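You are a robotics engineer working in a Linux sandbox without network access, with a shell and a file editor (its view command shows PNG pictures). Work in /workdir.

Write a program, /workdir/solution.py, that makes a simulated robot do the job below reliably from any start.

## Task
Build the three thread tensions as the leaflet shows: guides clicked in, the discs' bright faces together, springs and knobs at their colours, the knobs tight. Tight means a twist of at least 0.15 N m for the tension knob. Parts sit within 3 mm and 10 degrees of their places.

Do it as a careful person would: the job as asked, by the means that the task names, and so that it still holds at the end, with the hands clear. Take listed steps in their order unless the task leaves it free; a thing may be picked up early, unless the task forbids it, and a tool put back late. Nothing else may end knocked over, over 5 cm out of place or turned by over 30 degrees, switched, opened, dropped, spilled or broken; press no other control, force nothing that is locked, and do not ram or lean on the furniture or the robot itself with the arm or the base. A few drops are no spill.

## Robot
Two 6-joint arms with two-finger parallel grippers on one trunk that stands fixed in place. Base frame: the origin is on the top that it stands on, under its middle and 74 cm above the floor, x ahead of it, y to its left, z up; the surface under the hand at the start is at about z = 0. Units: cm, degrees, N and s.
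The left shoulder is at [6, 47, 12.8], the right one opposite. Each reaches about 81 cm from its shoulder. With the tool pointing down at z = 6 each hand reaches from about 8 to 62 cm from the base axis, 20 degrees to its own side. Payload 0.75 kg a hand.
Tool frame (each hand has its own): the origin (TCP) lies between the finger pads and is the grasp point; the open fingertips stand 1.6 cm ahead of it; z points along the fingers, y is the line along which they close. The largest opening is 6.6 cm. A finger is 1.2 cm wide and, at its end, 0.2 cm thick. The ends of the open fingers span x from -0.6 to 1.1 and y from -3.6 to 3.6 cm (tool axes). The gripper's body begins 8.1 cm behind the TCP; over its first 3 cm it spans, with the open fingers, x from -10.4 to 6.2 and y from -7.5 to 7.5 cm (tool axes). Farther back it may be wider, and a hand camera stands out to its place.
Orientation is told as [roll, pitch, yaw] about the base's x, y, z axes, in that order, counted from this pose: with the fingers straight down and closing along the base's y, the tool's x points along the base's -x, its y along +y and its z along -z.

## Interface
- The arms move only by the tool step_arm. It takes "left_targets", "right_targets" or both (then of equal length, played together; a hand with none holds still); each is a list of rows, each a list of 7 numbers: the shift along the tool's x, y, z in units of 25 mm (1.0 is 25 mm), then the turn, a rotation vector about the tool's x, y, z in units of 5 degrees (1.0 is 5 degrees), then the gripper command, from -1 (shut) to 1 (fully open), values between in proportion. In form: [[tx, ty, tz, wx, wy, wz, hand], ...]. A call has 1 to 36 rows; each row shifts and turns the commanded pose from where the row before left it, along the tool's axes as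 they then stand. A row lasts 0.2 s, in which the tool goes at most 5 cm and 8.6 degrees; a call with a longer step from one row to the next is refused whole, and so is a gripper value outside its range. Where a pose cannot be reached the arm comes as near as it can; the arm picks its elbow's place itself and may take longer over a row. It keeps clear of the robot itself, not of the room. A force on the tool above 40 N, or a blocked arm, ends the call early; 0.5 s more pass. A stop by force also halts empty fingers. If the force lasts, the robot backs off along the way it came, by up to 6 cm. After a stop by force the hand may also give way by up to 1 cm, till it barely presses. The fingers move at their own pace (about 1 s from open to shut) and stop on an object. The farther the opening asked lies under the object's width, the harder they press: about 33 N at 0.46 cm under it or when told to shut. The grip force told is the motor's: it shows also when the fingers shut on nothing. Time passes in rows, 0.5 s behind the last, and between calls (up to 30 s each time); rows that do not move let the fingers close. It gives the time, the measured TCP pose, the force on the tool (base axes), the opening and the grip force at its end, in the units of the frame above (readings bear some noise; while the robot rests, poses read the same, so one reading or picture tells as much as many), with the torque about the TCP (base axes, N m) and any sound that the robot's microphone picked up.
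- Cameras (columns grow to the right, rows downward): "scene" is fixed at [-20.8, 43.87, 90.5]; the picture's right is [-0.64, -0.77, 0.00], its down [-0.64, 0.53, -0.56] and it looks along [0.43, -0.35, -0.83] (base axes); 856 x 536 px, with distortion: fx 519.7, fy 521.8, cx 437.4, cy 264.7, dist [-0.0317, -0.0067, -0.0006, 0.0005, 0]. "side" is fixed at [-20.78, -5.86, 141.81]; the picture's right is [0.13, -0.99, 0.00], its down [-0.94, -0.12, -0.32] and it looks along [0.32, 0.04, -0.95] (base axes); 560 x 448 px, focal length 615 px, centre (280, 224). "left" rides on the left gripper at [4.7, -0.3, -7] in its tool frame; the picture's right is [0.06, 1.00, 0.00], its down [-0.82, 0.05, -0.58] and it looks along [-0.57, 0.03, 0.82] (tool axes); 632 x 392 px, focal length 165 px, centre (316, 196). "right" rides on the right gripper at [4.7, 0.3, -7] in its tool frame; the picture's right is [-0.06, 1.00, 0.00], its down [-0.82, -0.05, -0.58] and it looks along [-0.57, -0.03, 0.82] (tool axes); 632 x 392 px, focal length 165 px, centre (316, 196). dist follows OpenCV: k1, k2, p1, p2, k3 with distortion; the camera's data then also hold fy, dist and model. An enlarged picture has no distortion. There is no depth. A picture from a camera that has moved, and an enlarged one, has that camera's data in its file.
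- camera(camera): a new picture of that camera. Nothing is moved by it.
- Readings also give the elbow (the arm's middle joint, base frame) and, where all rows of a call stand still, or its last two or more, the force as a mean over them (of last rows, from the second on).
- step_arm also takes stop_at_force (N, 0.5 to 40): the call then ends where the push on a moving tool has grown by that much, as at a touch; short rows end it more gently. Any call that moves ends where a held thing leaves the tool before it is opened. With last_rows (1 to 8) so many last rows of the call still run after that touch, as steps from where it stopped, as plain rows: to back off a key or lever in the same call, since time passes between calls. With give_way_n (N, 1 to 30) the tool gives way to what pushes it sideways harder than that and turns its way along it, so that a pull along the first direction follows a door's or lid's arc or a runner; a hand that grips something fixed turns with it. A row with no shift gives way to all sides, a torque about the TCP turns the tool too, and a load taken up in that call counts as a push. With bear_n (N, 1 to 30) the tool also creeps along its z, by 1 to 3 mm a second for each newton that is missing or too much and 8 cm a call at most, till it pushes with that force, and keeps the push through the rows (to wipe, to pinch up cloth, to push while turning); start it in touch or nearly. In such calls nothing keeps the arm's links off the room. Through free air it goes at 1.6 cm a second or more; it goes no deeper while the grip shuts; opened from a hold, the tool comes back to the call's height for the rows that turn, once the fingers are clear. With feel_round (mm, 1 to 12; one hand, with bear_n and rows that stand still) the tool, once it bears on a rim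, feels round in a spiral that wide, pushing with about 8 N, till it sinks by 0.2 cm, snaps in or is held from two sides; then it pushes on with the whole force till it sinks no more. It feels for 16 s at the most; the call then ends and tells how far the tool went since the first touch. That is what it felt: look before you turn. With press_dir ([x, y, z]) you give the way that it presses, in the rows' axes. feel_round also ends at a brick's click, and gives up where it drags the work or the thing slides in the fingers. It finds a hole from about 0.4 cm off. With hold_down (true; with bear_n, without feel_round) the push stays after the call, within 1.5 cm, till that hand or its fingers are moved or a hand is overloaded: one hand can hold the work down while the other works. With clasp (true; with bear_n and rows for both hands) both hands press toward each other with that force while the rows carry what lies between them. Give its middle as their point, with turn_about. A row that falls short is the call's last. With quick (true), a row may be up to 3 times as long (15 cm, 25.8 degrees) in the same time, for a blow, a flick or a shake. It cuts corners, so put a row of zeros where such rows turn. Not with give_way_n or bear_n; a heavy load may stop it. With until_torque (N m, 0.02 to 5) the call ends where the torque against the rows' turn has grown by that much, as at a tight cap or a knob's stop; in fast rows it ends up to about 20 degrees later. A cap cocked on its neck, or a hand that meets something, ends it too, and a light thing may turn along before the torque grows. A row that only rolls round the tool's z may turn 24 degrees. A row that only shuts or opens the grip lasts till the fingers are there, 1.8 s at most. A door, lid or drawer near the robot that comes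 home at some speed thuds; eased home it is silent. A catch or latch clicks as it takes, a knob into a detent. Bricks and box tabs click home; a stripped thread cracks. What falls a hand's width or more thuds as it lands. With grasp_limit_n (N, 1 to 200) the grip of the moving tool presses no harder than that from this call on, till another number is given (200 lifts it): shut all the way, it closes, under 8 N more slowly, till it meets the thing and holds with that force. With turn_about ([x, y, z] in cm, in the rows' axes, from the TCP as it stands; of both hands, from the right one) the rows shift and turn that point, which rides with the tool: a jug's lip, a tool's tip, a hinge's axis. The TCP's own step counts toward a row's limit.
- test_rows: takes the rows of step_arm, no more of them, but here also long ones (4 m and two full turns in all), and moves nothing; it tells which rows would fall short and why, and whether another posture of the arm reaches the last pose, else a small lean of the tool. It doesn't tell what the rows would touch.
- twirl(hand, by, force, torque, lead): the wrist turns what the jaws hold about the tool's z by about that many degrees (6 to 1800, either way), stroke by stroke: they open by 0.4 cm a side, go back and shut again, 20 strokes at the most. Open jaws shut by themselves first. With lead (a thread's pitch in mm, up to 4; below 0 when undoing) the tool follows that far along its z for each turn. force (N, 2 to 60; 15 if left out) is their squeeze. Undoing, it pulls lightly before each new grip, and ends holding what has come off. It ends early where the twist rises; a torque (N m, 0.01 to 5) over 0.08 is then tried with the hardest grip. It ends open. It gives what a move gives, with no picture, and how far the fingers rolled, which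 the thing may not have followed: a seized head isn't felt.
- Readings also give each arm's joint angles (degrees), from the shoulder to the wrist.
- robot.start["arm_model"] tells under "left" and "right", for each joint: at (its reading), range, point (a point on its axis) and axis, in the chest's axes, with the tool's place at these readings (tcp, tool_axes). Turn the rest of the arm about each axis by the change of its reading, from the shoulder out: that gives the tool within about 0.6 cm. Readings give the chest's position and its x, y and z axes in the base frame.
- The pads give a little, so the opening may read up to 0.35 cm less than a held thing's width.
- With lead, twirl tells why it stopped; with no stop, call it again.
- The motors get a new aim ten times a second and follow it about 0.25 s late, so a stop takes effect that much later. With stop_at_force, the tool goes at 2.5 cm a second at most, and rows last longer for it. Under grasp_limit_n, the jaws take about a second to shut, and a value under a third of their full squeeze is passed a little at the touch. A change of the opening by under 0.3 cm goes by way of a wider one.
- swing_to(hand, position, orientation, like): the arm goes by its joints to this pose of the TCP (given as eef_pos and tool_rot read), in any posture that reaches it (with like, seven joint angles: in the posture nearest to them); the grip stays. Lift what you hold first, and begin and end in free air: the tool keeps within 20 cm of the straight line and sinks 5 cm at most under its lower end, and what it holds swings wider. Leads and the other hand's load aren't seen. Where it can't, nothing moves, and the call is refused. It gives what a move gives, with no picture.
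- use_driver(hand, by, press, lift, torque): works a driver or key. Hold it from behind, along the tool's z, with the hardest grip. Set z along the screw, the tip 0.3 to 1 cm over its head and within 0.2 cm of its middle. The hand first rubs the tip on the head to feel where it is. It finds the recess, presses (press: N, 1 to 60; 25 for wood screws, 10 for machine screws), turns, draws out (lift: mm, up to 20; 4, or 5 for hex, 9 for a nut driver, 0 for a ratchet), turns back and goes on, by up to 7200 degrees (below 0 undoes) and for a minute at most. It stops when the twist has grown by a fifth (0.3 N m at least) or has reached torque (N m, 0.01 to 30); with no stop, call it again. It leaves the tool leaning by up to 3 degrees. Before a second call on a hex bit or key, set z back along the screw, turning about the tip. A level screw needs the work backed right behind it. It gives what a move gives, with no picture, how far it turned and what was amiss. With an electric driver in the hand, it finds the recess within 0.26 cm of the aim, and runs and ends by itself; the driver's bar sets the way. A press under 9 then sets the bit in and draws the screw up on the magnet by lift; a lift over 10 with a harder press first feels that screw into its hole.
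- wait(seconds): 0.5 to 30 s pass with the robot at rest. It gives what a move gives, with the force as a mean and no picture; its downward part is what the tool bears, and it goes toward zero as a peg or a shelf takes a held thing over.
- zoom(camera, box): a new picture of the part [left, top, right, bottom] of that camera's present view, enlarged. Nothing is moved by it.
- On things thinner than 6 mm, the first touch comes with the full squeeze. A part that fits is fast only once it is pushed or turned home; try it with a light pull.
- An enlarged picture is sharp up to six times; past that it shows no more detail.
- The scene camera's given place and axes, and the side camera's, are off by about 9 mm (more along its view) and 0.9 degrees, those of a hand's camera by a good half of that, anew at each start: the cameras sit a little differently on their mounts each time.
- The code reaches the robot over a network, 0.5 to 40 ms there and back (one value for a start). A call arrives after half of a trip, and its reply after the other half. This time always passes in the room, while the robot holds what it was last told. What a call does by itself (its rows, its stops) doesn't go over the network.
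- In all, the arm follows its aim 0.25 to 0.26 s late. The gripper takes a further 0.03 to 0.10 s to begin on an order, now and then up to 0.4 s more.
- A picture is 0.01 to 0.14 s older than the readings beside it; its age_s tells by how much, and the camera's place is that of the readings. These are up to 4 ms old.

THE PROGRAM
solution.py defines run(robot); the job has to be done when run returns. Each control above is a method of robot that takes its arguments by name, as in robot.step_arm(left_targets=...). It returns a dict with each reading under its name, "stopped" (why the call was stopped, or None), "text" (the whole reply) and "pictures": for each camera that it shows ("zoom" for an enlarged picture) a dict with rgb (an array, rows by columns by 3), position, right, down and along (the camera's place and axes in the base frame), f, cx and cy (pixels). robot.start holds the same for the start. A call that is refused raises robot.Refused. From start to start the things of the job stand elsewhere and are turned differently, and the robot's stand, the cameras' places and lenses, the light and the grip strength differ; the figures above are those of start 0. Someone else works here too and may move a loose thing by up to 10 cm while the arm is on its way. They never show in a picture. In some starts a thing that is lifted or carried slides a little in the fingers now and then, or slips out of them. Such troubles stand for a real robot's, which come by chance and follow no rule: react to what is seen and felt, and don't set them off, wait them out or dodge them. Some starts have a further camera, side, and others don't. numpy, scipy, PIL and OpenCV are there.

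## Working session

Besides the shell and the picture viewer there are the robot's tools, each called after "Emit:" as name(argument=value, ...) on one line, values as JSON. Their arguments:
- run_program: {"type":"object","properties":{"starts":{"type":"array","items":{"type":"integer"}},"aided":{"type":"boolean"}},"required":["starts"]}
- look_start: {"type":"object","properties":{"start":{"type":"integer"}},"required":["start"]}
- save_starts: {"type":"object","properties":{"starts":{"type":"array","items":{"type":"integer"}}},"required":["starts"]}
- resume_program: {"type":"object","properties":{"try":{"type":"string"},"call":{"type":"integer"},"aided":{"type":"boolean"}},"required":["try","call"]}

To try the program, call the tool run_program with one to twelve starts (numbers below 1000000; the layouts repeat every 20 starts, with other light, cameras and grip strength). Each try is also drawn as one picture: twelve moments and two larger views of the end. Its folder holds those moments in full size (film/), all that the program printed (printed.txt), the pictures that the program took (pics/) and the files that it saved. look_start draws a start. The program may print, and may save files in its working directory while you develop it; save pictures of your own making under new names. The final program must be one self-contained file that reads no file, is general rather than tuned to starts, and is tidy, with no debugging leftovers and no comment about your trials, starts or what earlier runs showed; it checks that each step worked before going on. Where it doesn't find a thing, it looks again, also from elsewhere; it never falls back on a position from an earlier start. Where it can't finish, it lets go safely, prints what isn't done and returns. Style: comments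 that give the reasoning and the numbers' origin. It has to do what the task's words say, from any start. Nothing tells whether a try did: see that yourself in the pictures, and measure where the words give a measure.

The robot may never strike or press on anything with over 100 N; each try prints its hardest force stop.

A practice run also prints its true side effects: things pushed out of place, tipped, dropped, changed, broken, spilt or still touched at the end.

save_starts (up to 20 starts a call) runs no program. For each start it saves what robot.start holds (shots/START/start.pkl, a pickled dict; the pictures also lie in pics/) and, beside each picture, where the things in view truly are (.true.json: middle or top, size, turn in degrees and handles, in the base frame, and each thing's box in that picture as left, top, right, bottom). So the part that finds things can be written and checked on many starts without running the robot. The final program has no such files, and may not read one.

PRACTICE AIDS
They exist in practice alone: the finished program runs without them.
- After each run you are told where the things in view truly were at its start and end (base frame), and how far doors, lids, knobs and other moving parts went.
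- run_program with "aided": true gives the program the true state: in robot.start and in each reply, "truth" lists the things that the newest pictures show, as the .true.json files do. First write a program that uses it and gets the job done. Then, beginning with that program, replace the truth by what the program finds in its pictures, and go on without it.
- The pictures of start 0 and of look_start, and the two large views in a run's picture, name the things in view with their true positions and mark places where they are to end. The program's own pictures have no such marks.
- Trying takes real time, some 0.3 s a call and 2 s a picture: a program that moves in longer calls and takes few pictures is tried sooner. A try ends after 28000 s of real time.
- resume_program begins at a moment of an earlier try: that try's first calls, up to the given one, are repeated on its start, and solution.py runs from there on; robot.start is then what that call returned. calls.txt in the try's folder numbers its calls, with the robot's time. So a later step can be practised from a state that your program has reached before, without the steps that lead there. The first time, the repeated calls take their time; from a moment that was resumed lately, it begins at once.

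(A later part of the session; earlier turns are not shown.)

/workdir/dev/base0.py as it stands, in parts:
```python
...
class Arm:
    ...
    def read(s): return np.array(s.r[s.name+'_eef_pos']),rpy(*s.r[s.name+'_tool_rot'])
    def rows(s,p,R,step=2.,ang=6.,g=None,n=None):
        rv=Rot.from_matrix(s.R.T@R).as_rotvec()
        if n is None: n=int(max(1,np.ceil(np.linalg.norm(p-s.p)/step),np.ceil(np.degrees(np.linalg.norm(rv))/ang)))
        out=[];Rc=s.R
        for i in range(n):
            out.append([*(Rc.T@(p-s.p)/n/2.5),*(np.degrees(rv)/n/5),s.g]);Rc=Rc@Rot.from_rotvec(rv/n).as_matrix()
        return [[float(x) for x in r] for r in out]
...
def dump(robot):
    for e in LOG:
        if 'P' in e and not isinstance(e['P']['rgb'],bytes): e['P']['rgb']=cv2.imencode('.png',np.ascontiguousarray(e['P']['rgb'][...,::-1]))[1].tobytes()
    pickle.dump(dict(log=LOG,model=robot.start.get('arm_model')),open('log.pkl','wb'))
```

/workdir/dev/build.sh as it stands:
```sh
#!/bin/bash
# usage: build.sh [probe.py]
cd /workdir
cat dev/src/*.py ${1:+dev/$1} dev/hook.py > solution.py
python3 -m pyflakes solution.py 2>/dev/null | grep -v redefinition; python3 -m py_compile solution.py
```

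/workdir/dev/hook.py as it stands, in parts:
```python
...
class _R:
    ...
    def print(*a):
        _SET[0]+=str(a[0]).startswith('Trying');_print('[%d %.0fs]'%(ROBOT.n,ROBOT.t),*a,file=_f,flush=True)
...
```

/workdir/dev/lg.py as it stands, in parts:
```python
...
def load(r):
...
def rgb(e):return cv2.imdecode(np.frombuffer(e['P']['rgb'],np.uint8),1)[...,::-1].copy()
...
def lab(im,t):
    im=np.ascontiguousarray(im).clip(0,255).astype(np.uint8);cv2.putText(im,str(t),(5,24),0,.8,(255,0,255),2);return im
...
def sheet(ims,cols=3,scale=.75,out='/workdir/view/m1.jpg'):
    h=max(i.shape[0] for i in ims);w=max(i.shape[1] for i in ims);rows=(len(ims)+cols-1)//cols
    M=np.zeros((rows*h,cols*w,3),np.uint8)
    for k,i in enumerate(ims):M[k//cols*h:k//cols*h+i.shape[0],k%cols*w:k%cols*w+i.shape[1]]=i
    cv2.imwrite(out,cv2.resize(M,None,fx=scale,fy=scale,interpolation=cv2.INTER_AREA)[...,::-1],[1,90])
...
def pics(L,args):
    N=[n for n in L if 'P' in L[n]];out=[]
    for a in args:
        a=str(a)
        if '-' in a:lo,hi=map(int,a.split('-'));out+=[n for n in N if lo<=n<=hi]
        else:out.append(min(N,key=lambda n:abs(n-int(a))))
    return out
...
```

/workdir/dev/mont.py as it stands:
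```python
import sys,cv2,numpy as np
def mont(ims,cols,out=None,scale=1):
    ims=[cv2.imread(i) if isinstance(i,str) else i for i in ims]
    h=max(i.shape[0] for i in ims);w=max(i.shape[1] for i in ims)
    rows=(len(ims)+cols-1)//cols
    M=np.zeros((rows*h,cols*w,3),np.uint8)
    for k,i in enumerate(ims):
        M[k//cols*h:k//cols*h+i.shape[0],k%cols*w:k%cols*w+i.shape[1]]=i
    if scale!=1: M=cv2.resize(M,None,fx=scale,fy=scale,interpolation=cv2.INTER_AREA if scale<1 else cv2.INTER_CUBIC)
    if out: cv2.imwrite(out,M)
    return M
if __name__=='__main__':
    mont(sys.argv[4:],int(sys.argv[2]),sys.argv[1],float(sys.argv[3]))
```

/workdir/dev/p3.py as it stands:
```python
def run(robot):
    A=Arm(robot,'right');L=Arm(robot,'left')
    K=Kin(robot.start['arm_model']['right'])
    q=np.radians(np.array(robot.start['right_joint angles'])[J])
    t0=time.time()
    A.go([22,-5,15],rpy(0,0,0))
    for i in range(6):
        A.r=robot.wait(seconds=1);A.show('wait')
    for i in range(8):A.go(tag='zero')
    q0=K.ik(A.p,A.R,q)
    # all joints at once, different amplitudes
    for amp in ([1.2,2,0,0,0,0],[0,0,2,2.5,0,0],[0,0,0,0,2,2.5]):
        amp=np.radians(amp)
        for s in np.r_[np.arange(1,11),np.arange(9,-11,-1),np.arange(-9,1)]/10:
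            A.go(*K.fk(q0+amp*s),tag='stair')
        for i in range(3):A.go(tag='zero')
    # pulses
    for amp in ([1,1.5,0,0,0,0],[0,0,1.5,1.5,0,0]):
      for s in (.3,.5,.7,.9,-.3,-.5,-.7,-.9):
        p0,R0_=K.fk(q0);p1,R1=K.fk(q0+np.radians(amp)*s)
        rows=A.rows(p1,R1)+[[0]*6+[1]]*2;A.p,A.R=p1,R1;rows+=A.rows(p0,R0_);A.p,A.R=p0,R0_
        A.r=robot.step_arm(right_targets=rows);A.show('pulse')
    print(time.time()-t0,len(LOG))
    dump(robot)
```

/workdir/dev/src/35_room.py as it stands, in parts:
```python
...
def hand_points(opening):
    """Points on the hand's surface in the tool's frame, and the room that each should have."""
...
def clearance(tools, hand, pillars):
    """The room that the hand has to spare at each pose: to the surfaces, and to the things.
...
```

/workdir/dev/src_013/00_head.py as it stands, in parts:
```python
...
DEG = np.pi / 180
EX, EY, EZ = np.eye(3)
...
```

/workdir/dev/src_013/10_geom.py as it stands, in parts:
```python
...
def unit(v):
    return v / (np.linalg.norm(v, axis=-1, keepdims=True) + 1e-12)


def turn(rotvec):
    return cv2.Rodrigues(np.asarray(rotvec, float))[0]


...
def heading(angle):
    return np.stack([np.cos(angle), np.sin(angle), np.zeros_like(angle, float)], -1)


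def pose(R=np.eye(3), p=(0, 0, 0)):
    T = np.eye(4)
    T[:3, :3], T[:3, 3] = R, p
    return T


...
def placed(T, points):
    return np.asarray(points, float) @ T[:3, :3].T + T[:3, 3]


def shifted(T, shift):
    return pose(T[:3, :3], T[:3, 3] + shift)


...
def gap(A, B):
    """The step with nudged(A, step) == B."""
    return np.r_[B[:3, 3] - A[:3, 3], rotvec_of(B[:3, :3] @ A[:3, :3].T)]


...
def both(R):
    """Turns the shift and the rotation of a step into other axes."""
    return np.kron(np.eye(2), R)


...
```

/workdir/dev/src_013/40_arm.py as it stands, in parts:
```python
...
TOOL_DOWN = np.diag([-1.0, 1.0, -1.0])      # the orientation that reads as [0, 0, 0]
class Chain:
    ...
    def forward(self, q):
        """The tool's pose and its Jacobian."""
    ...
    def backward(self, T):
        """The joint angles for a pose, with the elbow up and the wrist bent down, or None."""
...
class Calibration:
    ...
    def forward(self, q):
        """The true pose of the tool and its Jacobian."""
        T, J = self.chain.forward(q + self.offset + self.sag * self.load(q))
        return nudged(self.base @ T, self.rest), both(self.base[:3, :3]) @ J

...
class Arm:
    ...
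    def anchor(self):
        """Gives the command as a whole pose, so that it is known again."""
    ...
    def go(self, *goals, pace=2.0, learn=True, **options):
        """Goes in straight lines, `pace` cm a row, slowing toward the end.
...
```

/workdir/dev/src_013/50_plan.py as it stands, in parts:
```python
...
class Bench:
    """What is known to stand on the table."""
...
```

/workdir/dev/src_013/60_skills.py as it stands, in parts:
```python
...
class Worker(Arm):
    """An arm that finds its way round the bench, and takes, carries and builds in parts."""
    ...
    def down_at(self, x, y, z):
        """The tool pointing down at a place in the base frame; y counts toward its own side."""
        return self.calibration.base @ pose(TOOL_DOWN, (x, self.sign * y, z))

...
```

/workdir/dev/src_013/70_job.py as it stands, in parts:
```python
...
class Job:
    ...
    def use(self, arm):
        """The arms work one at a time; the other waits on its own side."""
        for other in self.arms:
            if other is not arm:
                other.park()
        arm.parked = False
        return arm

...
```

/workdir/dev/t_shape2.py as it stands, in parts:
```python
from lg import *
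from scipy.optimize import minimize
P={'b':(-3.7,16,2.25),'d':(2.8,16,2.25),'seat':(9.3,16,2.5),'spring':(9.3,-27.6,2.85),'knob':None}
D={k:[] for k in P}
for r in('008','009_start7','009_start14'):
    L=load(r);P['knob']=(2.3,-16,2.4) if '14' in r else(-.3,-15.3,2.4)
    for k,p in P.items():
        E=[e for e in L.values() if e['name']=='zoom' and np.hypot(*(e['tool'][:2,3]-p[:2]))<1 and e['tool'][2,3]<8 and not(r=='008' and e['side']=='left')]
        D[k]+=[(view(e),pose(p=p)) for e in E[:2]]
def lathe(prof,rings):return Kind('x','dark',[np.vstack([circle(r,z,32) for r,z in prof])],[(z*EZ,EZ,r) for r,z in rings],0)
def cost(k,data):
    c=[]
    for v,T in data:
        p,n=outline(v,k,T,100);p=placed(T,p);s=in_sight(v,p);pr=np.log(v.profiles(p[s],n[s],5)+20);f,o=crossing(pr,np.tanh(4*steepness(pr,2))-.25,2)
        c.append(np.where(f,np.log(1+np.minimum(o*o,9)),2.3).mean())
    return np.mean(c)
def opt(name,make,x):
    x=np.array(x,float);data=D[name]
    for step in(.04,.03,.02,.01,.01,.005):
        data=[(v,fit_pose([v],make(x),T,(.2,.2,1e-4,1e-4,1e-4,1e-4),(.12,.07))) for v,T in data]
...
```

```bash
cd /workdir; w(){ echo "== $1"; awk -F'[][ ]' -v a=$2 -v b=$3 '$2>=a && $2<=b' runs/$1/log.txt | sed -E 's/([0-9]\.[0-9]{2})[0-9]+/\1/g' | cut -c1-170; }; w 013_start58 78 110; w 013_start49 200 222;  w 013_start49 412 470; w 013_start46 380 412; python3 - <<'E'
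import sys;sys.path.insert(0,'/workdir/dev')
from lg import *
L=load('013_start58')
for n in range(84,90):
    e=L[n];print(n,e['name'],len(e['k'].get('right_targets',[])),e['r'].get('stopped'),e['r'].get('right_opening'),e['r'].get('right_eef_pos'),e['r']['t'],[l for l in e['r']['text'].split('\n') if 'sound' in l or 'hear' in l])
E
```

```text
== 013_start58
[80 195s] hover bright guide [ 0.07  0.01 -0.    0.36 -0.05 -3.22] 0.72
[85 200s] at grip [-0.15 -0.04  0.37 -0.46  0.2   0.6 ]
[86 202s] gripped 0.46 0.5 [-0.23  0.05  0.38 -0.13  0.45  0.64]
[87 204s] Trying again: the bright guide slipped out of the fingers.
[92 213s] built? bright guide [-0.06  0.2   0.23  0.23  0.21]
[100 232s] plan bright guide [-11.68 -30.55   1.46] [0.01 0.   1.  ] 0.58 right [-0.32 -0.14 -0.94] None
[104 243s] hover bright guide [ 0.17  0.03 -0.   -0.14  0.07  2.57] 0.68
[107 247s] at grip [ 0.    0.05 -0.03 -0.07  0.26  0.22]
[108 249s] gripped 0.45 0.5 [ 0.01  0.06 -0.02 -0.02  0.18  0.22]
== 013_start49
[200 393s] lowered 0.34 [ 0.    0.    0.35 -0.22 -0.08  0.04]
[204 402s] built? bright disc [-0.03 -0.06 -0.07 -0.12 -0.09 -0.02  0.01 -0.12 -0.1  -0.08 -0.12 -0.12 -0.1   0.04  0.23  0.49  0.53  0.72  0.73]
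[204 402s] plan dark disc [ 2.89 16.    2.25] [0. 0. 1.] 0.82 left [-0. -0. -1.] None
[207 408s] hover dark disc [-0.05 -0.01  0.01 -0.14  0.04 -0.55] 0.0
[207 408s] Trying again: the dark disc does not lie as it did.
[211 413s] built? dark disc [0. 0. 0. 0. 0. 0. 0. 0. 0. 0. 0. 0. 0. 0. 0. 0. 0. 0.]
[217 422s] plan dark disc [ 2.84 16.    2.26] [0. 0. 1.] 0.93 left [-0. -0. -1.] None
[220 426s] hover dark disc [-0.01 -0.   -0.01 -0.16  0.24  0.88] 0.94
[222 429s] at grip [ 0.08 -0.03  0.11 -0.11 -0.13 -0.18]
== 013_start49
[415 762s] built? red spring [0.   0.   0.   0.   0.   0.   0.   0.15 0.3  0.47 0.5  0.63]
[421 776s] plan yellow knob [ -0.27 -32.35   1.75] [ 0.   -0.52  0.85] 0.80 right [-0.1   0.39 -0.91] None
[424 783s] hover yellow knob [ 0.01  0.04 -0.02  0.25 -0.06  0.19] 0.86
[429 788s] at grip [-1.12 -0.33  0.63 -0.98  2.08  1.94]
[430 790s] gripped 2.87 2.96 [-1.08 -0.29  0.62 -1.01  1.87  1.89]
[431 792s] Trying again: the yellow knob sits askew in the fingers.
[436 803s] hold [-0.42 -0.    1.69] [-0.04  0.01  0.01  0.02 -0.58 -0.01] 0.09
[436 803s] slid [  0.36  -0.01   0.12  -0.15 -19.15  -0.01] 0.84
[441 810s] set down [ 0.03 -0.1   0.11  0.19 -0.07 -0.12]
[447 836s] built? yellow knob [ 0.    0.   -0.05  0.01  0.07]
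[447 836s] plan yellow knob [ 9.42 -0.99  2.4 ] [ 0. -0.  1.] 0.88 left [-0.  0. -1.] None
[453 857s] hover yellow knob [-0.02  0.01 -0.   -0.   -0.08 -0.17] 0.85
[458 864s] at grip [-0.04  0.19 -0.09  0.69  0.21  0.17]
[459 865s] gripped 2.89 2.96 [ 0.02  0.03 -0.07  0.26  0.08  0.15]
[463 873s] hold [ 0.27 -0.    1.09] [-0.04  0.01  0.02 -0.05  0.03 -0.07] 0.84
[463 873s] slid [-0.05  0.02  0.03 -0.17 -0.05 -0.05] 0.84
[468 880s] enter -0.44 [-0.06  0.03 -0.45  0.08  0.09 -0.02]
[469 890s] stroke 0 259.03 0.47 0.07 2.89
== 013_start46
[383 735s] hold [0.07 0.   1.09] [ 0.02 -0.01  0.01 -0.04  0.24  0.15] 0.77
[383 735s] slid [ 0.02 -0.01  0.02 -0.06  0.47  0.13] 0.77
[394 749s] enter -0.46 [ 0.    0.   -0.46  0.04  0.02  0.21]
[394 749s] Trying again: the way leads out of the arm's reach.
[398 755s] hold [ 0.09 -0.01  1.1 ] [ 0.    0.    0.01  0.06 -0.09  0.07] 0.83
[398 755s] slid [-0.    0.    0.02  0.18 -0.16  0.08] 0.83
[403 762s] set down [ 0.   -0.03  0.23  0.   -0.14 -0.07]
[409 787s] built? yellow knob [ 0.    0.    0.   -0.02 -0.  ]
[409 787s] plan yellow knob [ 8.88 -1.14  2.4 ] [ 0. -0.  1.] 0.90 left [-0.  0. -1.] None
84 step_arm 4 None 1.87 [14.49, -35.22, 3.49] 199.6 []
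85 step_arm 4 None 1.87 [14.48, -35.23, 3.48] 200.5 []
86 step_arm 1 None 0.46 [14.4, -35.15, 3.48] 201.7 []
87 step_arm 8 stopped in row 8 (right hand): the held thing left the tool; the commanded pose is now the measured one 0.03 [14.22, -34.89, 6.88] 203.6 []
88 step_arm 1 None 2.04 [14.19, -34.93, 6.87] 204.7 []
89 swing_to 0 None 2.04 [14.06, -34.81, 6.86] 205.5 []
```

```bash
cd /workdir; python3 - <<'E'
import sys;sys.path.insert(0,'/workdir/dev')
from lg import *
import collections
for r,ns in(('013_start58',range(81,87)),('013_start49',range(425,432))):
    L=load(r)
    for n in ns:
        e=L[n];print(n,e['name'],e['r']['text'].split('\n')[0][:200],e['r']['right_ft_force'],e['r']['right_joint angles'],(e['q']-e['goal'])/DEG if 'goal' in e else '')
ims=[lab(rgb(L[n]),n) for n in pics(L,['416-424'])]
L=load('013_start58');ims+=[lab(rgb(L[n]),n) for n in pics(L,['79-80'])]
sheet(ims,4,.6)
C=collections.Counter()
for r in glob.glob('/workdir/runs/013*'):
    for e in load(r.split('/')[-1]).values():
        C[re.sub(r'-?\d+(\.\d+)?','#',e['r']['text'].split('\n')[0])[:230]]+=1
for k,v in C.most_common():print(v,k)
E
```

```text
81 step_arm t: 196.4 [1.9, 0.8, 0.0] [49.4, -23.6, 0.0, 149.0, 3.2, 64.3, 22.9] [-0.48 -0.05 -0.13  0.07  0.39 -0.38]
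82 step_arm t: 197.9 [0.7, -0.2, 3.2] [50.3, -19.8, 0.0, 151.1, 3.3, 58.3, 22.8] [ 0.58 -0.55 -0.64 -0.25  1.43  0.27]
83 step_arm t: 198.6 [1.6, 0.2, 2.6] [50.3, -19.8, 0.0, 151.2, 3.3, 58.3, 22.8] [ 0.76 -0.69 -0.77 -0.23  1.7   0.45]
84 step_arm t: 199.6 [3.1, 1.7, 1.2] [50.3, -19.8, 0.0, 151.4, 3.3, 58.3, 22.8] [ 0.77 -0.92 -0.69 -0.13  2.02  0.52]
85 step_arm t: 200.5 [3.6, 1.6, 0.1] [50.3, -19.8, 0.0, 151.4, 3.3, 58.3, 22.8] [ 1.04 -1.22 -0.68 -0.22  2.33  0.75]
86 step_arm t: 201.7 [1.5, 3.5, 1.6] [50.3, -19.8, 0.0, 151.4, 3.7, 58.2, 22.5] 
425 step_arm t: 784.4 [1.3, 1.6, -1.4] [33.3, -30.4, 0.0, 158.7, 28.3, 48.5, -46.2] [-0.51  0.56 -0.08  0.41  0.12 -0.83]
426 step_arm t: 785.5 [1.2, -0.3, 3.3] [33.3, -28.3, 0.0, 160.5, 30.4, 45.2, -49.4] [-0.48 -2.44 -0.73 -1.56  3.12  1.77]
427 step_arm t: 786.5 [1.0, -1.0, 1.7] [33.4, -28.2, 0.0, 160.6, 30.1, 45.7, -49.4] [-0.53 -2.88 -0.45 -2.07  3.96  2.04]
428 step_arm t: 787.4 [0.8, -1.7, 1.6] [34.2, -28.2, 0.0, 160.6, 29.6, 46.4, -49.0] [ 0.17 -3.44 -0.38 -3.04  5.13  2.87]
429 step_arm t: 788.5 [-0.5, 0.4, 2.5] [34.8, -28.0, 0.0, 160.7, 29.5, 46.7, -48.4] [ 0.45 -3.82 -0.21 -3.37  5.97  3.55]
430 step_arm t: 789.5 [4.2, 0.4, 1.2] [34.9, -28.0, 0.0, 160.7, 29.5, 46.5, -48.4] 
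431 step_arm t: 791.6 [-1.8, -0.2, -1.7] [34.8, -37.0, 0.0, 156.2, 24.1, 61.1, -41.1] [-0.1  -2.67 -0.79 -1.34  5.99  0.62]
5746 t: #
917 # times; it has an f, cx and cy of its own
643 taken
```

View /workdir/view/m1.jpg

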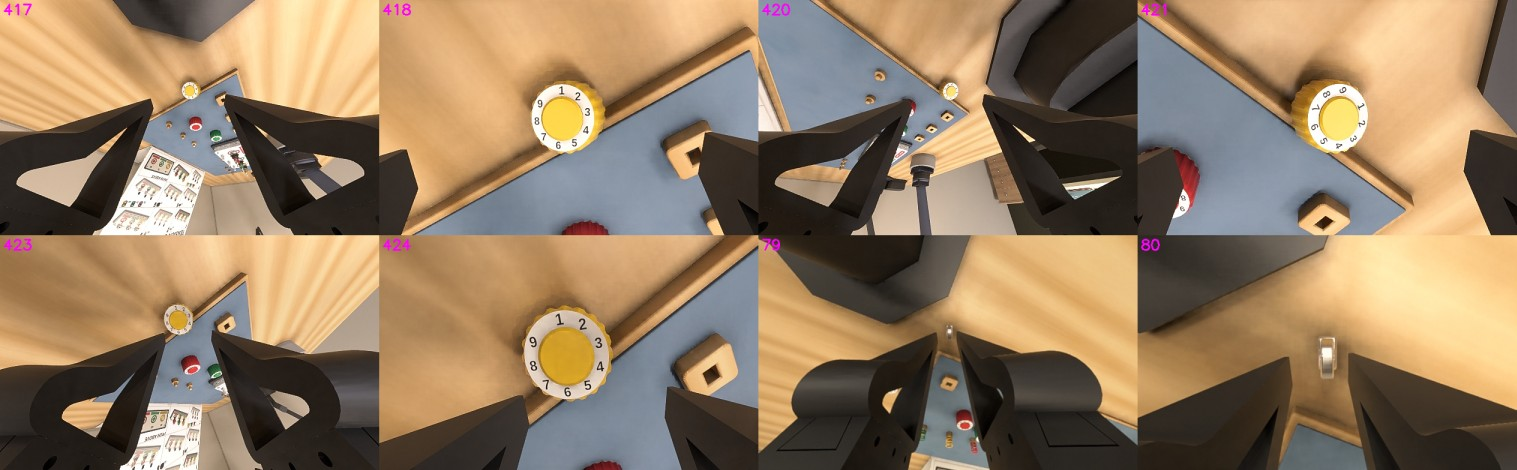

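```bash
cd /workdir; python3 - <<'E'
import sys;sys.path.insert(0,'/workdir/dev')
from lg import *
import collections
C=collections.Counter();W={}
for r in sorted(glob.glob('/workdir/runs/013*')+glob.glob('/workdir/runs/012*')):
    for e in load(r.split('/')[-1]).values():
        for l in e['r']['text'].split('\n'):
            if not re.match(r'(t|left_[a-z_ ]+|right_[a-z_ ]+|chest [a-z]+|truth):',l):
                k=re.sub(r'-?\d+(\.\d+)?','#',l)[:260];C[k]+=1;W.setdefault(k,[]).append((r[-11:].replace('_start',':'),e['n']))
for k,v in C.most_common(25):print(v,k,W[k][:14] if v<60 else '')
E
```

```text
3415 right joints allow a turn about the tool's z of: [#, #] 
2791 left joints allow a turn about the tool's z of: [#, #] 
1015 # times; it has an f, cx and cy of its own 
719 taken 
32 heard: snap [('013:11', 92), ('013:11', 152), ('013:33', 66), ('013:33', 97), ('013:33', 125), ('013:40', 99), ('013:40', 127), ('013:40', 157), ('013:42', 79), ('013:42', 111), ('013:42', 137), ('013:44', 67), ('013:44', 94), ('013:44', 147)]
31 the right tool went since the first touch: [#, #, #] [('013:11', 61), ('013:11', 92), ('013:33', 66), ('013:33', 97), ('013:33', 125), ('013:40', 127), ('013:40', 157), ('013:42', 79), ('013:42', 111), ('013:42', 137), ('013:44', 67), ('013:44', 94), ('013:44', 147), ('013:45', 75)]
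31 stopped in row # (right hand): it sank and bears again, or is held from two sides; the commanded pose is now the measured one [('013:11', 61), ('013:11', 92), ('013:33', 66), ('013:33', 97), ('013:33', 125), ('013:40', 127), ('013:40', 157), ('013:42', 79), ('013:42', 111), ('013:42', 137), ('013:44', 67), ('013:44', 94), ('013:44', 147), ('013:45', 75)]
23 stopped in row # (right hand): the torque grew by the amount asked; the commanded pose is now the measured one [('/012:1', 109), ('012:12', 124), ('012:15', 122), ('013:11', 544), ('013:11', 616), ('013:33', 561), ('013:33', 636), ('013:40', 677), ('013:42', 486), ('013:42', 561), ('013:42', 640), ('013:46', 549), ('013:46', 616), ('013:49', 619)]
12 stopped in row # (left hand): the torque grew by the amount asked; the commanded pose is now the measured one [('/012:3', 137), ('/012:9', 122), ('013:11', 471), ('013:33', 481), ('013:40', 518), ('013:40', 585), ('013:46', 476), ('013:49', 517), ('013:56', 475), ('013:56', 568), ('013:59', 498), ('013:63', 481)]
8 right hand out of reach, approached as far as the arm can: row # (row #: the arm would meet the robot's body; short by # cm and # degrees) [('013:49', 426), ('013:49', 427), ('013:49', 428), ('013:49', 429), ('013:58', 82), ('013:58', 83), ('013:58', 84), ('013:58', 85)]
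5 the left tool went since the first touch: [#, #, #] [('013:11', 152), ('013:40', 99), ('013:56', 69), ('013:59', 82), ('013:63', 65)]
5 stopped in row # (left hand): it sank and bears again, or is held from two sides; the commanded pose is now the measured one [('013:11', 152), ('013:40', 99), ('013:56', 69), ('013:59', 82), ('013:63', 65)]
1 stopped in row # (right hand): the held thing left the tool; the commanded pose is now the measured one [('013:58', 87)]
```

```bash
cd /workdir; cat > dev/pself.py <<'E'


def run(robot):
    arm=Worker(robot,'right',Bench());rng=np.random.default_rng(int(abs(arm.read[0,3])*1000))
    arm.go(arm.down_at(30,30,20),pace=3);arm.anchor()
    out=[]
    while len(out)<500:
        az=rng.uniform(20,110)*DEG;r=rng.uniform(9,22)
        p=np.array([6,-47,rng.uniform(1.5,5)])+r*heading(az)
        R=turn(rng.uniform(-np.pi,np.pi)*EZ)@turn(rng.uniform(-50,50)*DEG*EY)@TOOL_DOWN
        G=pose(R,p);q=arm.chain.backward(G)
        if q is None or q[4]<10*DEG or abs(q[3])>100*DEG:continue
        room=np.minimum(q-arm.chain.limits[:,0],arm.chain.limits[:,1]-q)
        if room.min()<1*DEG:continue
        A=shifted(G,12*heading(az)+8*EZ);qa=arm.chain.backward(A)
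        if qa is None or abs(qa[5]-q[5])>2:continue
        C=arm.command;rows=[]
        for T in [arm.chain.forward(arm.q+(qa-arm.q)*s)[0] for s in(.34,.67,1)]+[G]:
            step=gap(C,T);rows.append(np.r_[both(C[:3,:3].T)@step/np.repeat([2.5,5*DEG],3),0 if len(out)%2 else -.45].round(6).tolist());C=T
        try:t=robot.test_rows(right_targets=rows)['text']
        except robot.Refused as e:t='REF '+str(e)
        out.append((G,q,t))
    _pk.dump((out,arm.chain.limits),open('self.pkl','wb'))
E
bash dev/build.sh pself.py
```

```text
(no output)
```

Emit:
run_program(starts=[45,5], aided=true)

```text
start 45: the program ran to its end; ended at 5 s after 503 calls; force stops 0; side effects: none; picture: runs/014_start45/film.png
truly, at the start (base frame, cm): tension disc middle [16.5, 6.5, 2.3], turned -90.0 degrees; tension disc middle [23.0, 6.5, 2.3], turned -90.0 degrees; spring seat middle [29.5, 6.5, 2.5], turned -90.0 degrees; tension spring middle [29.5, -31.3, 2.9], turned -90.0 degrees; tension disc middle [16.5, 12.3, 2.3], turned -90.0 degrees; tension disc middle [23.0, 12.3, 2.3], turned -90.0 degrees; spring seat middle [29.5, 12.3, 2.5], turned -90.0 degrees; tension spring middle [29.5, -37.1, 2.9], turned -90.0 degrees; tension disc middle [16.5, 18.1, 2.3], turned -90.0 degrees; tension disc middle [23.0, 18.1, 2.3], turned -90.0 degrees; spring seat middle [29.5, 18.1, 2.5], turned -90.0 degrees; tension spring middle [29.5, -25.5, 2.9], turned -90.0 degrees; tension knob middle [23.9, -44.0, 1.1], turned 162.0 degrees; thread guide middle [7.3, -26.1, 1.5], turned -107.0 degrees; tension knob middle [22.5, -25.5, 2.4], turned -90.0 degrees; thread guide middle [12.2, -30.1, 2.8], turned -164.0 degrees
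truly, at the end (base frame, cm): tension disc middle [16.5, 6.5, 2.3], turned -90.0 degrees; tension disc middle [23.0, 6.5, 2.3], turned -90.0 degrees; spring seat middle [29.5, 6.5, 2.5], turned -90.0 degrees; tension spring middle [29.5, -31.3, 2.9], turned -90.0 degrees; tension disc middle [16.5, 12.3, 2.3], turned -90.0 degrees; tension disc middle [23.0, 12.3, 2.3], turned -90.0 degrees; spring seat middle [29.5, 12.3, 2.5], turned -90.0 degrees; tension spring middle [29.5, -37.1, 2.9], turned -90.0 degrees; tension disc middle [16.5, 18.1, 2.3], turned -90.0 degrees; tension disc middle [23.0, 18.1, 2.3], turned -90.0 degrees; spring seat middle [29.5, 18.1, 2.5], turned -90.0 degrees; tension spring middle [29.5, -25.5, 2.9], turned -90.0 degrees; tension knob middle [23.9, -44.0, 1.1], turned 162.0 degrees; thread guide middle [7.3, -26.1, 1.5], turned -107.0 degrees; tension knob middle [22.5, -25.5, 2.4], turned -90.0 degrees; thread guide middle [12.2, -30.1, 2.8], turned -164.0 degrees

start 5: the program ran to its end; ended at 20 s after 503 calls; force stops 0; side effects: none; picture: runs/014_start5/film.png
truly, at the start (base frame, cm): tension disc middle [16.5, 6.5, 2.3], turned -90.0 degrees; tension disc middle [23.0, 6.5, 2.3], turned -90.0 degrees; spring seat middle [29.5, 6.5, 2.5], turned -90.0 degrees; tension spring middle [29.5, -31.3, 2.9], turned -90.0 degrees; tension disc middle [16.5, 12.3, 2.3], turned -90.0 degrees; tension disc middle [23.0, 12.3, 2.3], turned -90.0 degrees; spring seat middle [29.5, 12.3, 2.5], turned -90.0 degrees; tension spring middle [29.5, -37.1, 2.9], turned -90.0 degrees; tension disc middle [16.5, 18.1, 2.3], turned -90.0 degrees; tension disc middle [23.0, 18.1, 2.3], turned -90.0 degrees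; spring seat middle [29.5, 18.1, 2.5], turned -90.0 degrees; tension spring middle [29.5, -25.5, 2.9], turned -90.0 degrees; tension knob middle [23.9, -44.0, 1.1], turned 162.0 degrees; thread guide middle [7.3, -26.1, 1.5], turned -107.0 degrees; tension knob middle [22.5, -25.5, 2.4], turned -90.0 degrees; thread guide middle [12.2, -30.1, 2.8], turned -164.0 degrees
truly, at the end (base frame, cm): tension disc middle [16.5, 6.5, 2.3], turned -90.0 degrees; tension disc middle [23.0, 6.5, 2.3], turned -90.0 degrees; spring seat middle [29.5, 6.5, 2.5], turned -90.0 degrees; tension spring middle [29.5, -31.3, 2.9], turned -90.0 degrees; tension disc middle [16.5, 12.3, 2.3], turned -90.0 degrees; tension disc middle [23.0, 12.3, 2.3], turned -90.0 degrees; spring seat middle [29.5, 12.3, 2.5], turned -90.0 degrees; tension spring middle [29.5, -37.1, 2.9], turned -90.0 degrees; tension disc middle [16.5, 18.1, 2.3], turned -90.0 degrees; tension disc middle [23.0, 18.1, 2.3], turned -90.0 degrees; spring seat middle [29.5, 18.1, 2.5], turned -90.0 degrees; tension spring middle [29.5, -25.5, 2.9], turned -90.0 degrees; tension knob middle [23.9, -44.0, 1.1], turned 162.0 degrees; thread guide middle [7.3, -26.1, 1.5], turned -107.0 degrees; tension knob middle [22.5, -25.5, 2.4], turned -90.0 degrees; thread guide middle [12.2, -30.1, 2.8], turned -164.0 degrees
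```

```bash
cd /workdir; cat > dev/t_self.py <<'E'
from lg import *
import collections
D=[];
for s in(45,5):
    d,lim=pickle.load(open('/workdir/runs/014_start%d/self.pkl'%s,'rb'));D+=d
print(lim/DEG)
C=collections.Counter(re.sub(r'-?\d+\.\d+','#',t)[:330] for _,_,t in D)
for k,v in C.most_common(14):print(v,repr(k))
E
cd dev; python3 t_self.py
```

```text
[[-175.  175.]
 [-104.   70.]
 [   2.  178.]
 [-175.  175.]
 [-105.  126.]
 [-175.  175.]]
429 "right hand would fall short: row 4 (row 4: the arm would meet the robot's body; short by # cm and # degrees; no clear posture reaches the last pose from here)"
401 'every row is in reach'
165 "right hand would fall short: row 4 (row 4: the arm would meet the robot's body; short by # cm and # degrees; no clear posture reaches the last pose from here; it does with the tool turned by [#, #, #] degrees about the base axes)"
4 "right hand would fall short: row 3 (row 3: the arm would meet the robot's body; short by # cm and # degrees; another posture of the arm reaches the last pose)"
1 "right hand would fall short: row 4 (row 4: the arm would meet the robot's body; short by # cm and # degrees; another posture of the arm reaches the last pose)"
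```

```bash
cd /workdir; cat >> dev/t_self.py <<'E'
G=np.array([d[0] for d in D]);Q=np.array([d[1] for d in D]);ok=np.array(['every' in d[2] for d in D])
from scipy.optimize import differential_evolution as de
def dist(P,h0,h1,c=(6,-47)):
    return np.sqrt((P[...,0]-c[0])**2+(P[...,1]-c[1])**2+(P[...,2]-np.clip(P[...,2],h0,h1))**2)
def feat(x):
    s=np.linspace(x[0],x[1],12);P=G[:,None,:3,3]-s[None,:,None]*G[:,None,:3,2]+x[5]*G[:,None,:3,0]
    return dist(P,x[2],x[3],(6+x[6],-47+x[7])).min(1)-x[4]
def loss(x):return np.log1p(np.exp(-np.clip(4*feat(x)*(2*ok-1),-30,30))).mean()
r=de(loss,[(-2,12),(5,25),(-5,10),(0,25),(5,25),(-5,5),(-3,3),(-3,3)],seed=0,maxiter=150,tol=1e-3)
print(r.x,r.fun,((feat(r.x)>0)!=ok).sum())
f=feat(r.x);print(np.sort(f[ok])[:10],np.sort(f[~ok])[-20:])
pil=np.array([[6,-47,7.5,16]]);c=np.array([clearance(g,hand_points(2.5),pil+0)[1] for g in shifted_all]) if 0 else None
import matplotlib;matplotlib.use('Agg');import matplotlib.pyplot as plt
fig,ax=plt.subplots(1,3,figsize=(15,5))
for a,s in zip(ax,(0,9,16)):
    P=G[:,:3,3]-s*G[:,:3,2];R=np.hypot(P[:,0]-6,P[:,1]+47);P0=G[:,:3,3]-(s+8)*G[:,:3,2]
    a.scatter(R,np.hypot(P0[:,0]-6,P0[:,1]+47),c=np.where(ok,'g','r'),s=6);a.set_title(s)
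plt.savefig('/workdir/view/m1.png',dpi=70)
E
cd dev; python3 t_self.py | tail -5
```

```text
165 "right hand would fall short: row 4 (row 4: the arm would meet the robot's body; short by # cm and # degrees; no clear posture reaches the last pose from here; it does with the tool turned by [#, #, #] degrees about the base axes)"
4 "right hand would fall short: row 3 (row 3: the arm would meet the robot's body; short by # cm and # degrees; another posture of the arm reaches the last pose)"
1 "right hand would fall short: row 4 (row 4: the arm would meet the robot's body; short by # cm and # degrees; another posture of the arm reaches the last pose)"
[ 7.32  7.32  0.32  0.   22.   -0.45 -1.17 -2.65] 0.2517751386473152 57
[-2.33 -1.8  -1.7  -1.26 -1.25 -1.11 -0.99 -0.83 -0.83 -0.73] [0.27 0.27 0.29 0.53 0.59 0.6  0.62 0.68 0.79 0.9  0.94 0.98 0.99 1.03 1.18 1.39 4.15 5.27 6.3  6.74]Traceback (most recent call last):
  File "/workdir/dev/t_self.py", line 21, in <module>
    import matplotlib;matplotlib.use('Agg');import matplotlib.pyplot as plt
    ^^^^^^^^^^^^^^^^^
ModuleNotFoundError: No module named 'matplotlib'
```

```bash
cd /workdir/dev; python3 - <<'E'
s=open('t_self.py').read();s=s[:s.index('def dist')].replace('for k,v in C.most_common(14):print(v,repr(k))','').replace('print(lim/DEG)','')
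s+='''
from scipy.optimize import minimize
def sph(s,x=0,y=0):return G[:,:3,3]-s*G[:,:3,2]+x*G[:,:3,0]+y*G[:,:3,1]-(6,-47,0)
def box(P,hx0,hx1,hy,h):
    d=np.c_[np.maximum(hx0-P[:,0],P[:,0]-hx1),abs(P[:,1])-hy,P[:,2]-h];return np.linalg.norm(np.maximum(d,0),axis=1)+np.minimum(d.max(1),0)
def cap(P,h):return np.hypot(np.hypot(P[:,0],P[:,1]),np.maximum(P[:,2]-h,0))
hp=[hand_points(1.8),hand_points(3.3)]
HP=np.array([placed(g,hp[i%2][0]) for i,g in enumerate(G)])-(6,-47,0)
HR=np.hypot(HP[...,0],HP[...,1])
def pil(r,t):return (np.maximum(HR-r,HP[...,2]-t)-hp[0][1]).min(1)
models={'2cap':(lambda x:np.minimum(cap(sph(x[0],x[1]),x[2])-x[3],cap(sph(x[4],x[5]),x[6])-x[7]),[(-2,10),(-5,5),(-5,20),(5,25),(8,25),(-5,5),(-5,25),(5,25)]),
'2box':(lambda x:np.minimum(box(sph(x[0],x[1]),-20,x[8],x[9],x[2])-x[3],box(sph(x[4],x[5]),-20,x[8],x[9],x[6])-x[7]),[(-2,10),(-5,5),(-5,20),(0,25),(8,25),(-5,5),(-5,25),(0,25),(0,10),(0,11)]),
'2pil':(lambda x:np.minimum(pil(x[0],x[1]),pil(x[2],x[3])),[(8,18),(0,12),(5,14),(8,30)])}
for name,(feat,b) in models.items():
    loss=lambda x:np.log1p(np.exp(-np.clip(5*feat(x)*(2*ok-1),-8,30))).mean()
    r=de(loss,b,seed=1,maxiter=40 if name=='2pil' else 250,tol=1e-3);f=feat(r.x)
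    print(name,r.x,r.fun,((f>0)!=ok).sum());print(np.sort(f[ok])[:8],np.sort(f[~ok])[-12:])
'''
open('t_self.py','w').write(s)
E
time python3 t_self.py
```

```text
2cap [ 7.18 -0.27 -2.84 21.11 18.45 -2.86 12.99 13.88] 0.21282780671407636 58
[-1.65 -1.52 -1.41 -1.33 -1.15 -0.91 -0.9  -0.9 ] [0.7  0.75 0.81 0.91 1.08 1.12 1.18 1.24 3.73 5.01 5.94 6.02]
2box [ 6.82 -0.22 -0.94 19.38 10.39 -4.67  2.79 15.25  1.01  0.  ] 0.2069721434503778 61
[-1.73 -1.73 -1.3  -1.16 -1.1  -1.02 -0.94 -0.93] [0.66 0.76 0.79 0.87 0.95 1.02 1.11 1.2  3.94 4.67 6.03 6.64]
2pil [12.01  6.52  5.29  8.68] 0.24610986417819447 66
[-4.26 -3.91 -3.82 -3.57 -2.67 -2.45 -2.06 -1.9 ] [0.54 0.63 0.64 0.65 0.69 0.77 0.85 1.49 3.97 5.36 5.51 5.74]
real	0m11.062s
user	0m11.687s
sys	0m0.040s
```

```bash
cd /workdir/dev; python3 - <<'E'
s=open('t_self.py').read();exec(s[:s.index('models=')])
P=sph(0);r=np.hypot(P[:,0],P[:,1]);e=unit(P*(1,1,0));out=-(G[:,:3,2]*e).sum(1)
f=cap(sph(7.18,-.27),-2.84)-21.11
def show(I):
    for i in I:print(ok[i],'f%.1f r%.1f az%.0f z%.1f lean_out%.0f xdot%.2f ydot%.2f q'%(f[i],r[i],np.arctan2(P[i,1],P[i,0])/DEG,P[i,2],np.arcsin(out[i])/DEG,G[i,:3,0]@e[i],G[i,:3,1]@e[i]),(Q[i]/DEG).round(),re.findall(r'short by ([\d.]+)',D[i][2]))
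show([i for i in np.argsort(r) if ok[i]][:14]);print()
show([i for i in np.argsort(f) if ok[i]][:10]);print()
show([i for i in np.argsort(-f) if not ok[i]][:16])
E
```

```text
True f-1.5 r12.1 az50 z2.6 lean_out28 xdot-0.88 ydot0.01 q [ 50.  -7. 147.   0.  68.   0.] []
True f-1.3 r12.8 az83 z1.8 lean_out32 xdot-0.76 ydot0.37 q [ 73.   0. 144.   7.  69.   7.] []
True f-0.6 r13.1 az46 z3.8 lean_out18 xdot-0.95 ydot0.09 q [ 44. -16. 149.   1.  65.   3.] []
True f-0.7 r13.2 az84 z2.6 lean_out28 xdot-0.89 ydot-0.01 q [ 84.  -5. 145.  -0.  68.  -0.] []
True f-0.9 r13.3 az83 z2.0 lean_out29 xdot-0.82 ydot0.29 q [ 76.  -2. 144.   5.  68.   6.] []
True f0.2 r13.7 az45 z3.0 lean_out32 xdot-0.79 ydot-0.28 q [ 53.  -1. 141.  -5.  73.  -6.] []
True f1.4 r14.0 az47 z4.0 lean_out48 xdot-0.66 ydot0.16 q [ 42.  10. 134.   3.  85.   3.] []
True f-0.4 r14.0 az58 z4.8 lean_out6 xdot0.90 ydot0.43 q [ 61. -27. 153.  -3.  60. 159.] []
True f0.3 r14.1 az109 z3.3 lean_out31 xdot0.66 ydot-0.56 q [  94.    1.  141.   11.   75. -168.] []
True f1.6 r14.2 az37 z4.7 lean_out34 xdot-0.83 ydot-0.08 q [ 39.  -3. 139.  -1.  78.  -2.] []
True f0.6 r14.2 az99 z3.0 lean_out38 xdot-0.57 ydot0.54 q [ 82.  10. 136.  12.  81.   9.] []
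True f0.5 r14.2 az94 z1.7 lean_out44 xdot-0.63 ydot0.33 q [ 84.  14. 135.   7.  79.   5.] []
True f-0.5 r14.3 az62 z3.3 lean_out15 xdot0.73 ydot0.64 q [ 75. -13. 149. -10.  63. 159.] []
True f-1.7 r14.4 az106 z2.6 lean_out5 xdot0.95 ydot-0.29 q [ 104.  -22.  155.    2.   53. -166.] []

True f-1.7 r14.4 az106 z2.6 lean_out5 xdot0.95 ydot-0.29 q [ 104.  -22.  155.    2.   53. -166.] []
True f-1.5 r12.1 az50 z2.6 lean_out28 xdot-0.88 ydot0.01 q [ 50.  -7. 147.   0.  68.   0.] []
True f-1.4 r15.6 az71 z2.5 lean_out-5 xdot-0.95 ydot-0.29 q [ 69. -28. 159.   2.  44. -21.] []
True f-1.3 r12.8 az83 z1.8 lean_out32 xdot-0.76 ydot0.37 q [ 73.   0. 144.   7.  69.   7.] []
True f-1.1 r16.4 az102 z2.8 lean_out-7 xdot0.85 ydot-0.51 q [ 108.  -28.  158.   -7.   43. -139.] []
True f-0.9 r13.3 az83 z2.0 lean_out29 xdot-0.82 ydot0.29 q [ 76.  -2. 144.   5.  68.   6.] []
True f-0.9 r16.8 az100 z1.6 lean_out-0 xdot0.79 ydot0.62 q [ 99. -19. 155.   0.  44. 141.] []
True f-0.9 r15.5 az49 z5.0 lean_out-12 xdot0.85 ydot0.49 q [ 38. -38. 160.  12.  49. 132.] []
True f-0.9 r16.6 az80 z1.7 lean_out-1 xdot0.06 ydot1.00 q [ 68. -19. 155.  14.  46.  72.] []
True f-0.7 r16.1 az55 z2.6 lean_out1 xdot0.76 ydot0.65 q [ 57. -22. 154.  -1.  49. 141.] []

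False f6.0 r21.1 az96 z3.8 lean_out22 xdot-0.54 ydot-0.75 q [113.   6. 130. -18.  74. -22.] ['5.0']
False f5.9 r20.6 az86 z2.7 lean_out33 xdot-0.65 ydot-0.53 q [ 99.  13. 126. -13.  80. -13.] ['1.3']
False f5.0 r19.2 az103 z3.3 lean_out32 xdot-0.74 ydot-0.41 q [112.   8. 130.  -9.  77. -10.] ['5.2']
False f3.7 r20.0 az102 z1.7 lean_out15 xdot-0.96 ydot0.08 q [102.  -2. 140.   1.  57.   3.] ['0.4']
False f1.2 r14.8 az32 z4.6 lean_out29 xdot-0.44 ydot0.76 q [  7.   6. 138.  18.  82.  15.] ['0.9']
False f1.2 r20.8 az53 z3.8 lean_out-22 xdot-0.41 ydot-0.84 q [  13.  -10.  156.   54.   55. -137.] ['0.3']
False f1.1 r21.6 az40 z3.5 lean_out-26 xdot0.83 ydot-0.35 q [  54.  -26.  161.  -36.   27. -116.] ['2.1']
False f1.1 r15.6 az30 z4.8 lean_out9 xdot-0.39 ydot-0.91 q [ 50. -16. 148. -17.  65. -36.] ['1.2']
False f1.1 r16.1 az99 z4.6 lean_out3 xdot-0.57 ydot-0.82 q [104. -24. 151.  -5.  56. -47.] ['0.9']
False f0.9 r15.1 az23 z4.8 lean_out19 xdot0.29 ydot0.90 q [ 55.   4. 140. -24.  81. 162.] ['0.9']
False f0.8 r21.3 az95 z3.3 lean_out-25 xdot0.79 ydot-0.44 q [ 113.  -25.  161.  -42.   29. -102.] ['3.2']
False f0.8 r16.0 az109 z4.3 lean_out6 xdot0.36 ydot0.93 q [126. -18. 149. -15.  61. 138.] ['1.3']
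False f0.8 r20.5 az60 z2.0 lean_out-15 xdot0.80 ydot0.55 q [ 48. -20. 157.  24.  32. 116.] ['0.8']
False f0.7 r15.1 az69 z5.0 lean_out11 xdot0.30 ydot-0.94 q [  42.  -11.  146.   22.   71. -150.] ['0.9']
False f0.7 r15.5 az86 z4.4 lean_out9 xdot0.72 ydot0.67 q [ 95. -19. 149.  -8.  61. 151.] ['0.4']
False f0.6 r21.9 az40 z2.1 lean_out-24 xdot0.42 ydot-0.81 q [ 79.  -4. 156. -62.  51. -36.] ['0.5']
```

```bash
cd /workdir; sed -i 's/r=rng.uniform(9,22)/r=rng.uniform(8,15)/; s/        R=turn(rng.uniform(-np.pi,np.pi)\*EZ)@turn(rng.uniform(-50,50)\*DEG\*EY)@TOOL_DOWN/        R=turn((az+rng.normal()*.5)*EZ)@turn(rng.uniform(15,65)*DEG*EY)@TOOL_DOWN@turn(rng.integers(2)*np.pi*EZ)/; s/len(out)<500/len(out)<900/' dev/pself.py; bash dev/build.sh pself.py
```

```text
(no output)
```

Emit:
run_program(starts=[45], aided=true)

```text
start 45: the program ran to its end; ended at 7 s after 903 calls; force stops 0; side effects: none; picture: runs/015_start45/film.png
truly, at the start (base frame, cm): tension disc middle [16.5, 6.5, 2.3], turned -90.0 degrees; tension disc middle [23.0, 6.5, 2.3], turned -90.0 degrees; spring seat middle [29.5, 6.5, 2.5], turned -90.0 degrees; tension spring middle [29.5, -31.3, 2.9], turned -90.0 degrees; tension disc middle [16.5, 12.3, 2.3], turned -90.0 degrees; tension disc middle [23.0, 12.3, 2.3], turned -90.0 degrees; spring seat middle [29.5, 12.3, 2.5], turned -90.0 degrees; tension spring middle [29.5, -37.1, 2.9], turned -90.0 degrees; tension disc middle [16.5, 18.1, 2.3], turned -90.0 degrees; tension disc middle [23.0, 18.1, 2.3], turned -90.0 degrees; spring seat middle [29.5, 18.1, 2.5], turned -90.0 degrees; tension spring middle [29.5, -25.5, 2.9], turned -90.0 degrees; tension knob middle [23.9, -44.0, 1.1], turned 162.0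 degrees; thread guide middle [7.3, -26.1, 1.5], turned -107.0 degrees; tension knob middle [22.5, -25.5, 2.4], turned -90.0 degrees; thread guide middle [12.2, -30.1, 2.8], turned -164.0 degrees
truly, at the end (base frame, cm): tension disc middle [16.5, 6.5, 2.3], turned -90.0 degrees; tension disc middle [23.0, 6.5, 2.3], turned -90.0 degrees; spring seat middle [29.5, 6.5, 2.5], turned -90.0 degrees; tension spring middle [29.5, -31.3, 2.9], turned -90.0 degrees; tension disc middle [16.5, 12.3, 2.3], turned -90.0 degrees; tension disc middle [23.0, 12.3, 2.3], turned -90.0 degrees; spring seat middle [29.5, 12.3, 2.5], turned -90.0 degrees; tension spring middle [29.5, -37.1, 2.9], turned -90.0 degrees; tension disc middle [16.5, 18.1, 2.3], turned -90.0 degrees; tension disc middle [23.0, 18.1, 2.3], turned -90.0 degrees; spring seat middle [29.5, 18.1, 2.5], turned -90.0 degrees; tension spring middle [29.5, -25.5, 2.9], turned -90.0 degrees; tension knob middle [23.9, -44.0, 1.1], turned 162.0 degrees; thread guide middle [7.3, -26.1, 1.5], turned -107.0 degrees; tension knob middle [22.5, -25.5, 2.4], turned -90.0 degrees; thread guide middle [12.2, -30.1, 2.8], turned -164.0 degrees
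```

```bash
cd /workdir/dev; python3 - <<'E'
s=open('t_self.py').read()
s=s.replace("for s in(45,5):","for s in('014_start45','014_start5','015_start45'):").replace("014_start%d/self","%s/self").replace("G=np.array([d[0]","D=[d for d in D if 'row 3' not in d[2]]\nG=np.array([d[0]")
s=s[:s.index('models=')]
s+='''
def bar(s,x,w,h):return np.min([cap(sph(s,x,y*w),h) for y in(-1,-.5,0,.5,1)],0)
models={'bar':(lambda x:bar(x[0],x[1],x[2],x[3])-x[4],[(-2,15),(-3,3),(0,8),(-5,20),(5,25)]),
'2bar':(lambda x:np.minimum(bar(x[0],x[1],x[2],x[3])-x[4],bar(x[5],x[6],x[7],x[8])-x[9]),[(-2,9),(-3,3),(0,8),(-5,20),(5,25),(6,25),(-3,3),(0,8),(-5,20),(5,25)])}
for name,(feat,b) in models.items():
    loss=lambda x:np.log1p(np.exp(-np.clip(10*feat(x)*(2*ok-1),-8,30))).mean()
    r=de(loss,b,seed=1,maxiter=250,tol=1e-3);f=feat(r.x)
    print(name,r.x,r.fun,((f>0)!=ok).sum());print(np.sort(f[ok])[:8],np.sort(f[~ok])[-12:])
P=sph(0);r=np.hypot(P[:,0],P[:,1]);e=unit(P*(1,1,0));out=-(G[:,:3,2]*e).sum(1)
for i in [i for i in np.argsort(r) if ok[i]][:12]:print(ok[i],'f%.1f r%.1f az%.0f z%.1f lean_out%.0f xdot%.2f ydot%.2f q'%(f[i],r[i],np.arctan2(P[i,1],P[i,0])/DEG,P[i,2],np.arcsin(out[i])/DEG,G[i,:3,0]@e[i],G[i,:3,1]@e[i]),(Q[i]/DEG).round())
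'''
open('t_self.py','w').write(s)
E
time python3 t_self.py
```

```text
bar [ 4.76  0.19  3.15 -0.14 16.75] 0.40010452037542665 152
[-2.16 -2.15 -1.76 -1.58 -1.47 -1.45 -1.43 -1.36] [1.68 1.69 1.75 1.9  1.94 1.98 1.99 2.21 2.33 2.68 3.02 3.61]
2bar [-1.03  0.07  3.98 12.44 11.57  8.06 -0.1   3.26  4.66 15.84] 0.21684624385064316 95
[-1.59 -1.56 -1.3  -1.3  -1.13 -1.12 -1.09 -1.04] [0.47 0.49 0.61 0.64 0.81 0.86 0.87 1.24 1.51 1.56 1.58 2.16]
True f-1.1 r11.2 az110 z1.8 lean_out47 xdot-0.67 ydot0.08 q [107.  10. 140.   1.  77.   1.]
True f-1.0 r11.2 az65 z1.5 lean_out40 xdot-0.76 ydot-0.07 q [ 67.   4. 144.  -1.  72.  -1.]
True f-1.6 r11.3 az99 z2.0 lean_out47 xdot-0.61 ydot0.30 q [ 89.  11. 139.   6.  79.   4.]
True f-1.0 r11.6 az84 z2.1 lean_out60 xdot-0.48 ydot0.12 q [ 80.  20. 134.   2.  87.   1.]
True f-0.9 r11.9 az96 z2.6 lean_out16 xdot-0.91 ydot0.30 q [ 90. -17. 153.   4.  61.   9.]
True f-1.3 r12.0 az70 z1.6 lean_out54 xdot-0.46 ydot-0.36 q [ 83.  21. 134.  -8.  85.  -4.]
True f0.0 r12.1 az50 z2.6 lean_out28 xdot-0.88 ydot0.01 q [ 50.  -7. 147.   0.  68.   0.]
True f-0.3 r12.2 az65 z2.9 lean_out52 xdot-0.60 ydot-0.12 q [ 69.  13. 136.  -2.  84.  -2.]
True f0.1 r12.2 az45 z1.9 lean_out23 xdot-0.91 ydot-0.12 q [ 47. -10. 150.  -2.  63.  -3.]
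True f0.2 r12.3 az23 z4.5 lean_out16 xdot-0.95 ydot0.17 q [ 20. -21. 151.   2.  66.   6.]
True f-0.2 r12.4 az72 z1.6 lean_out54 xdot-0.56 ydot-0.16 q [ 78.  18. 135.  -3.  83.  -2.]
True f-0.1 r12.4 az66 z4.1 lean_out20 xdot-0.90 ydot-0.29 q [ 72. -16. 149.  -4.  67.  -9.]
real	0m18.080s
user	0m18.044s
sys	0m0.119s
```

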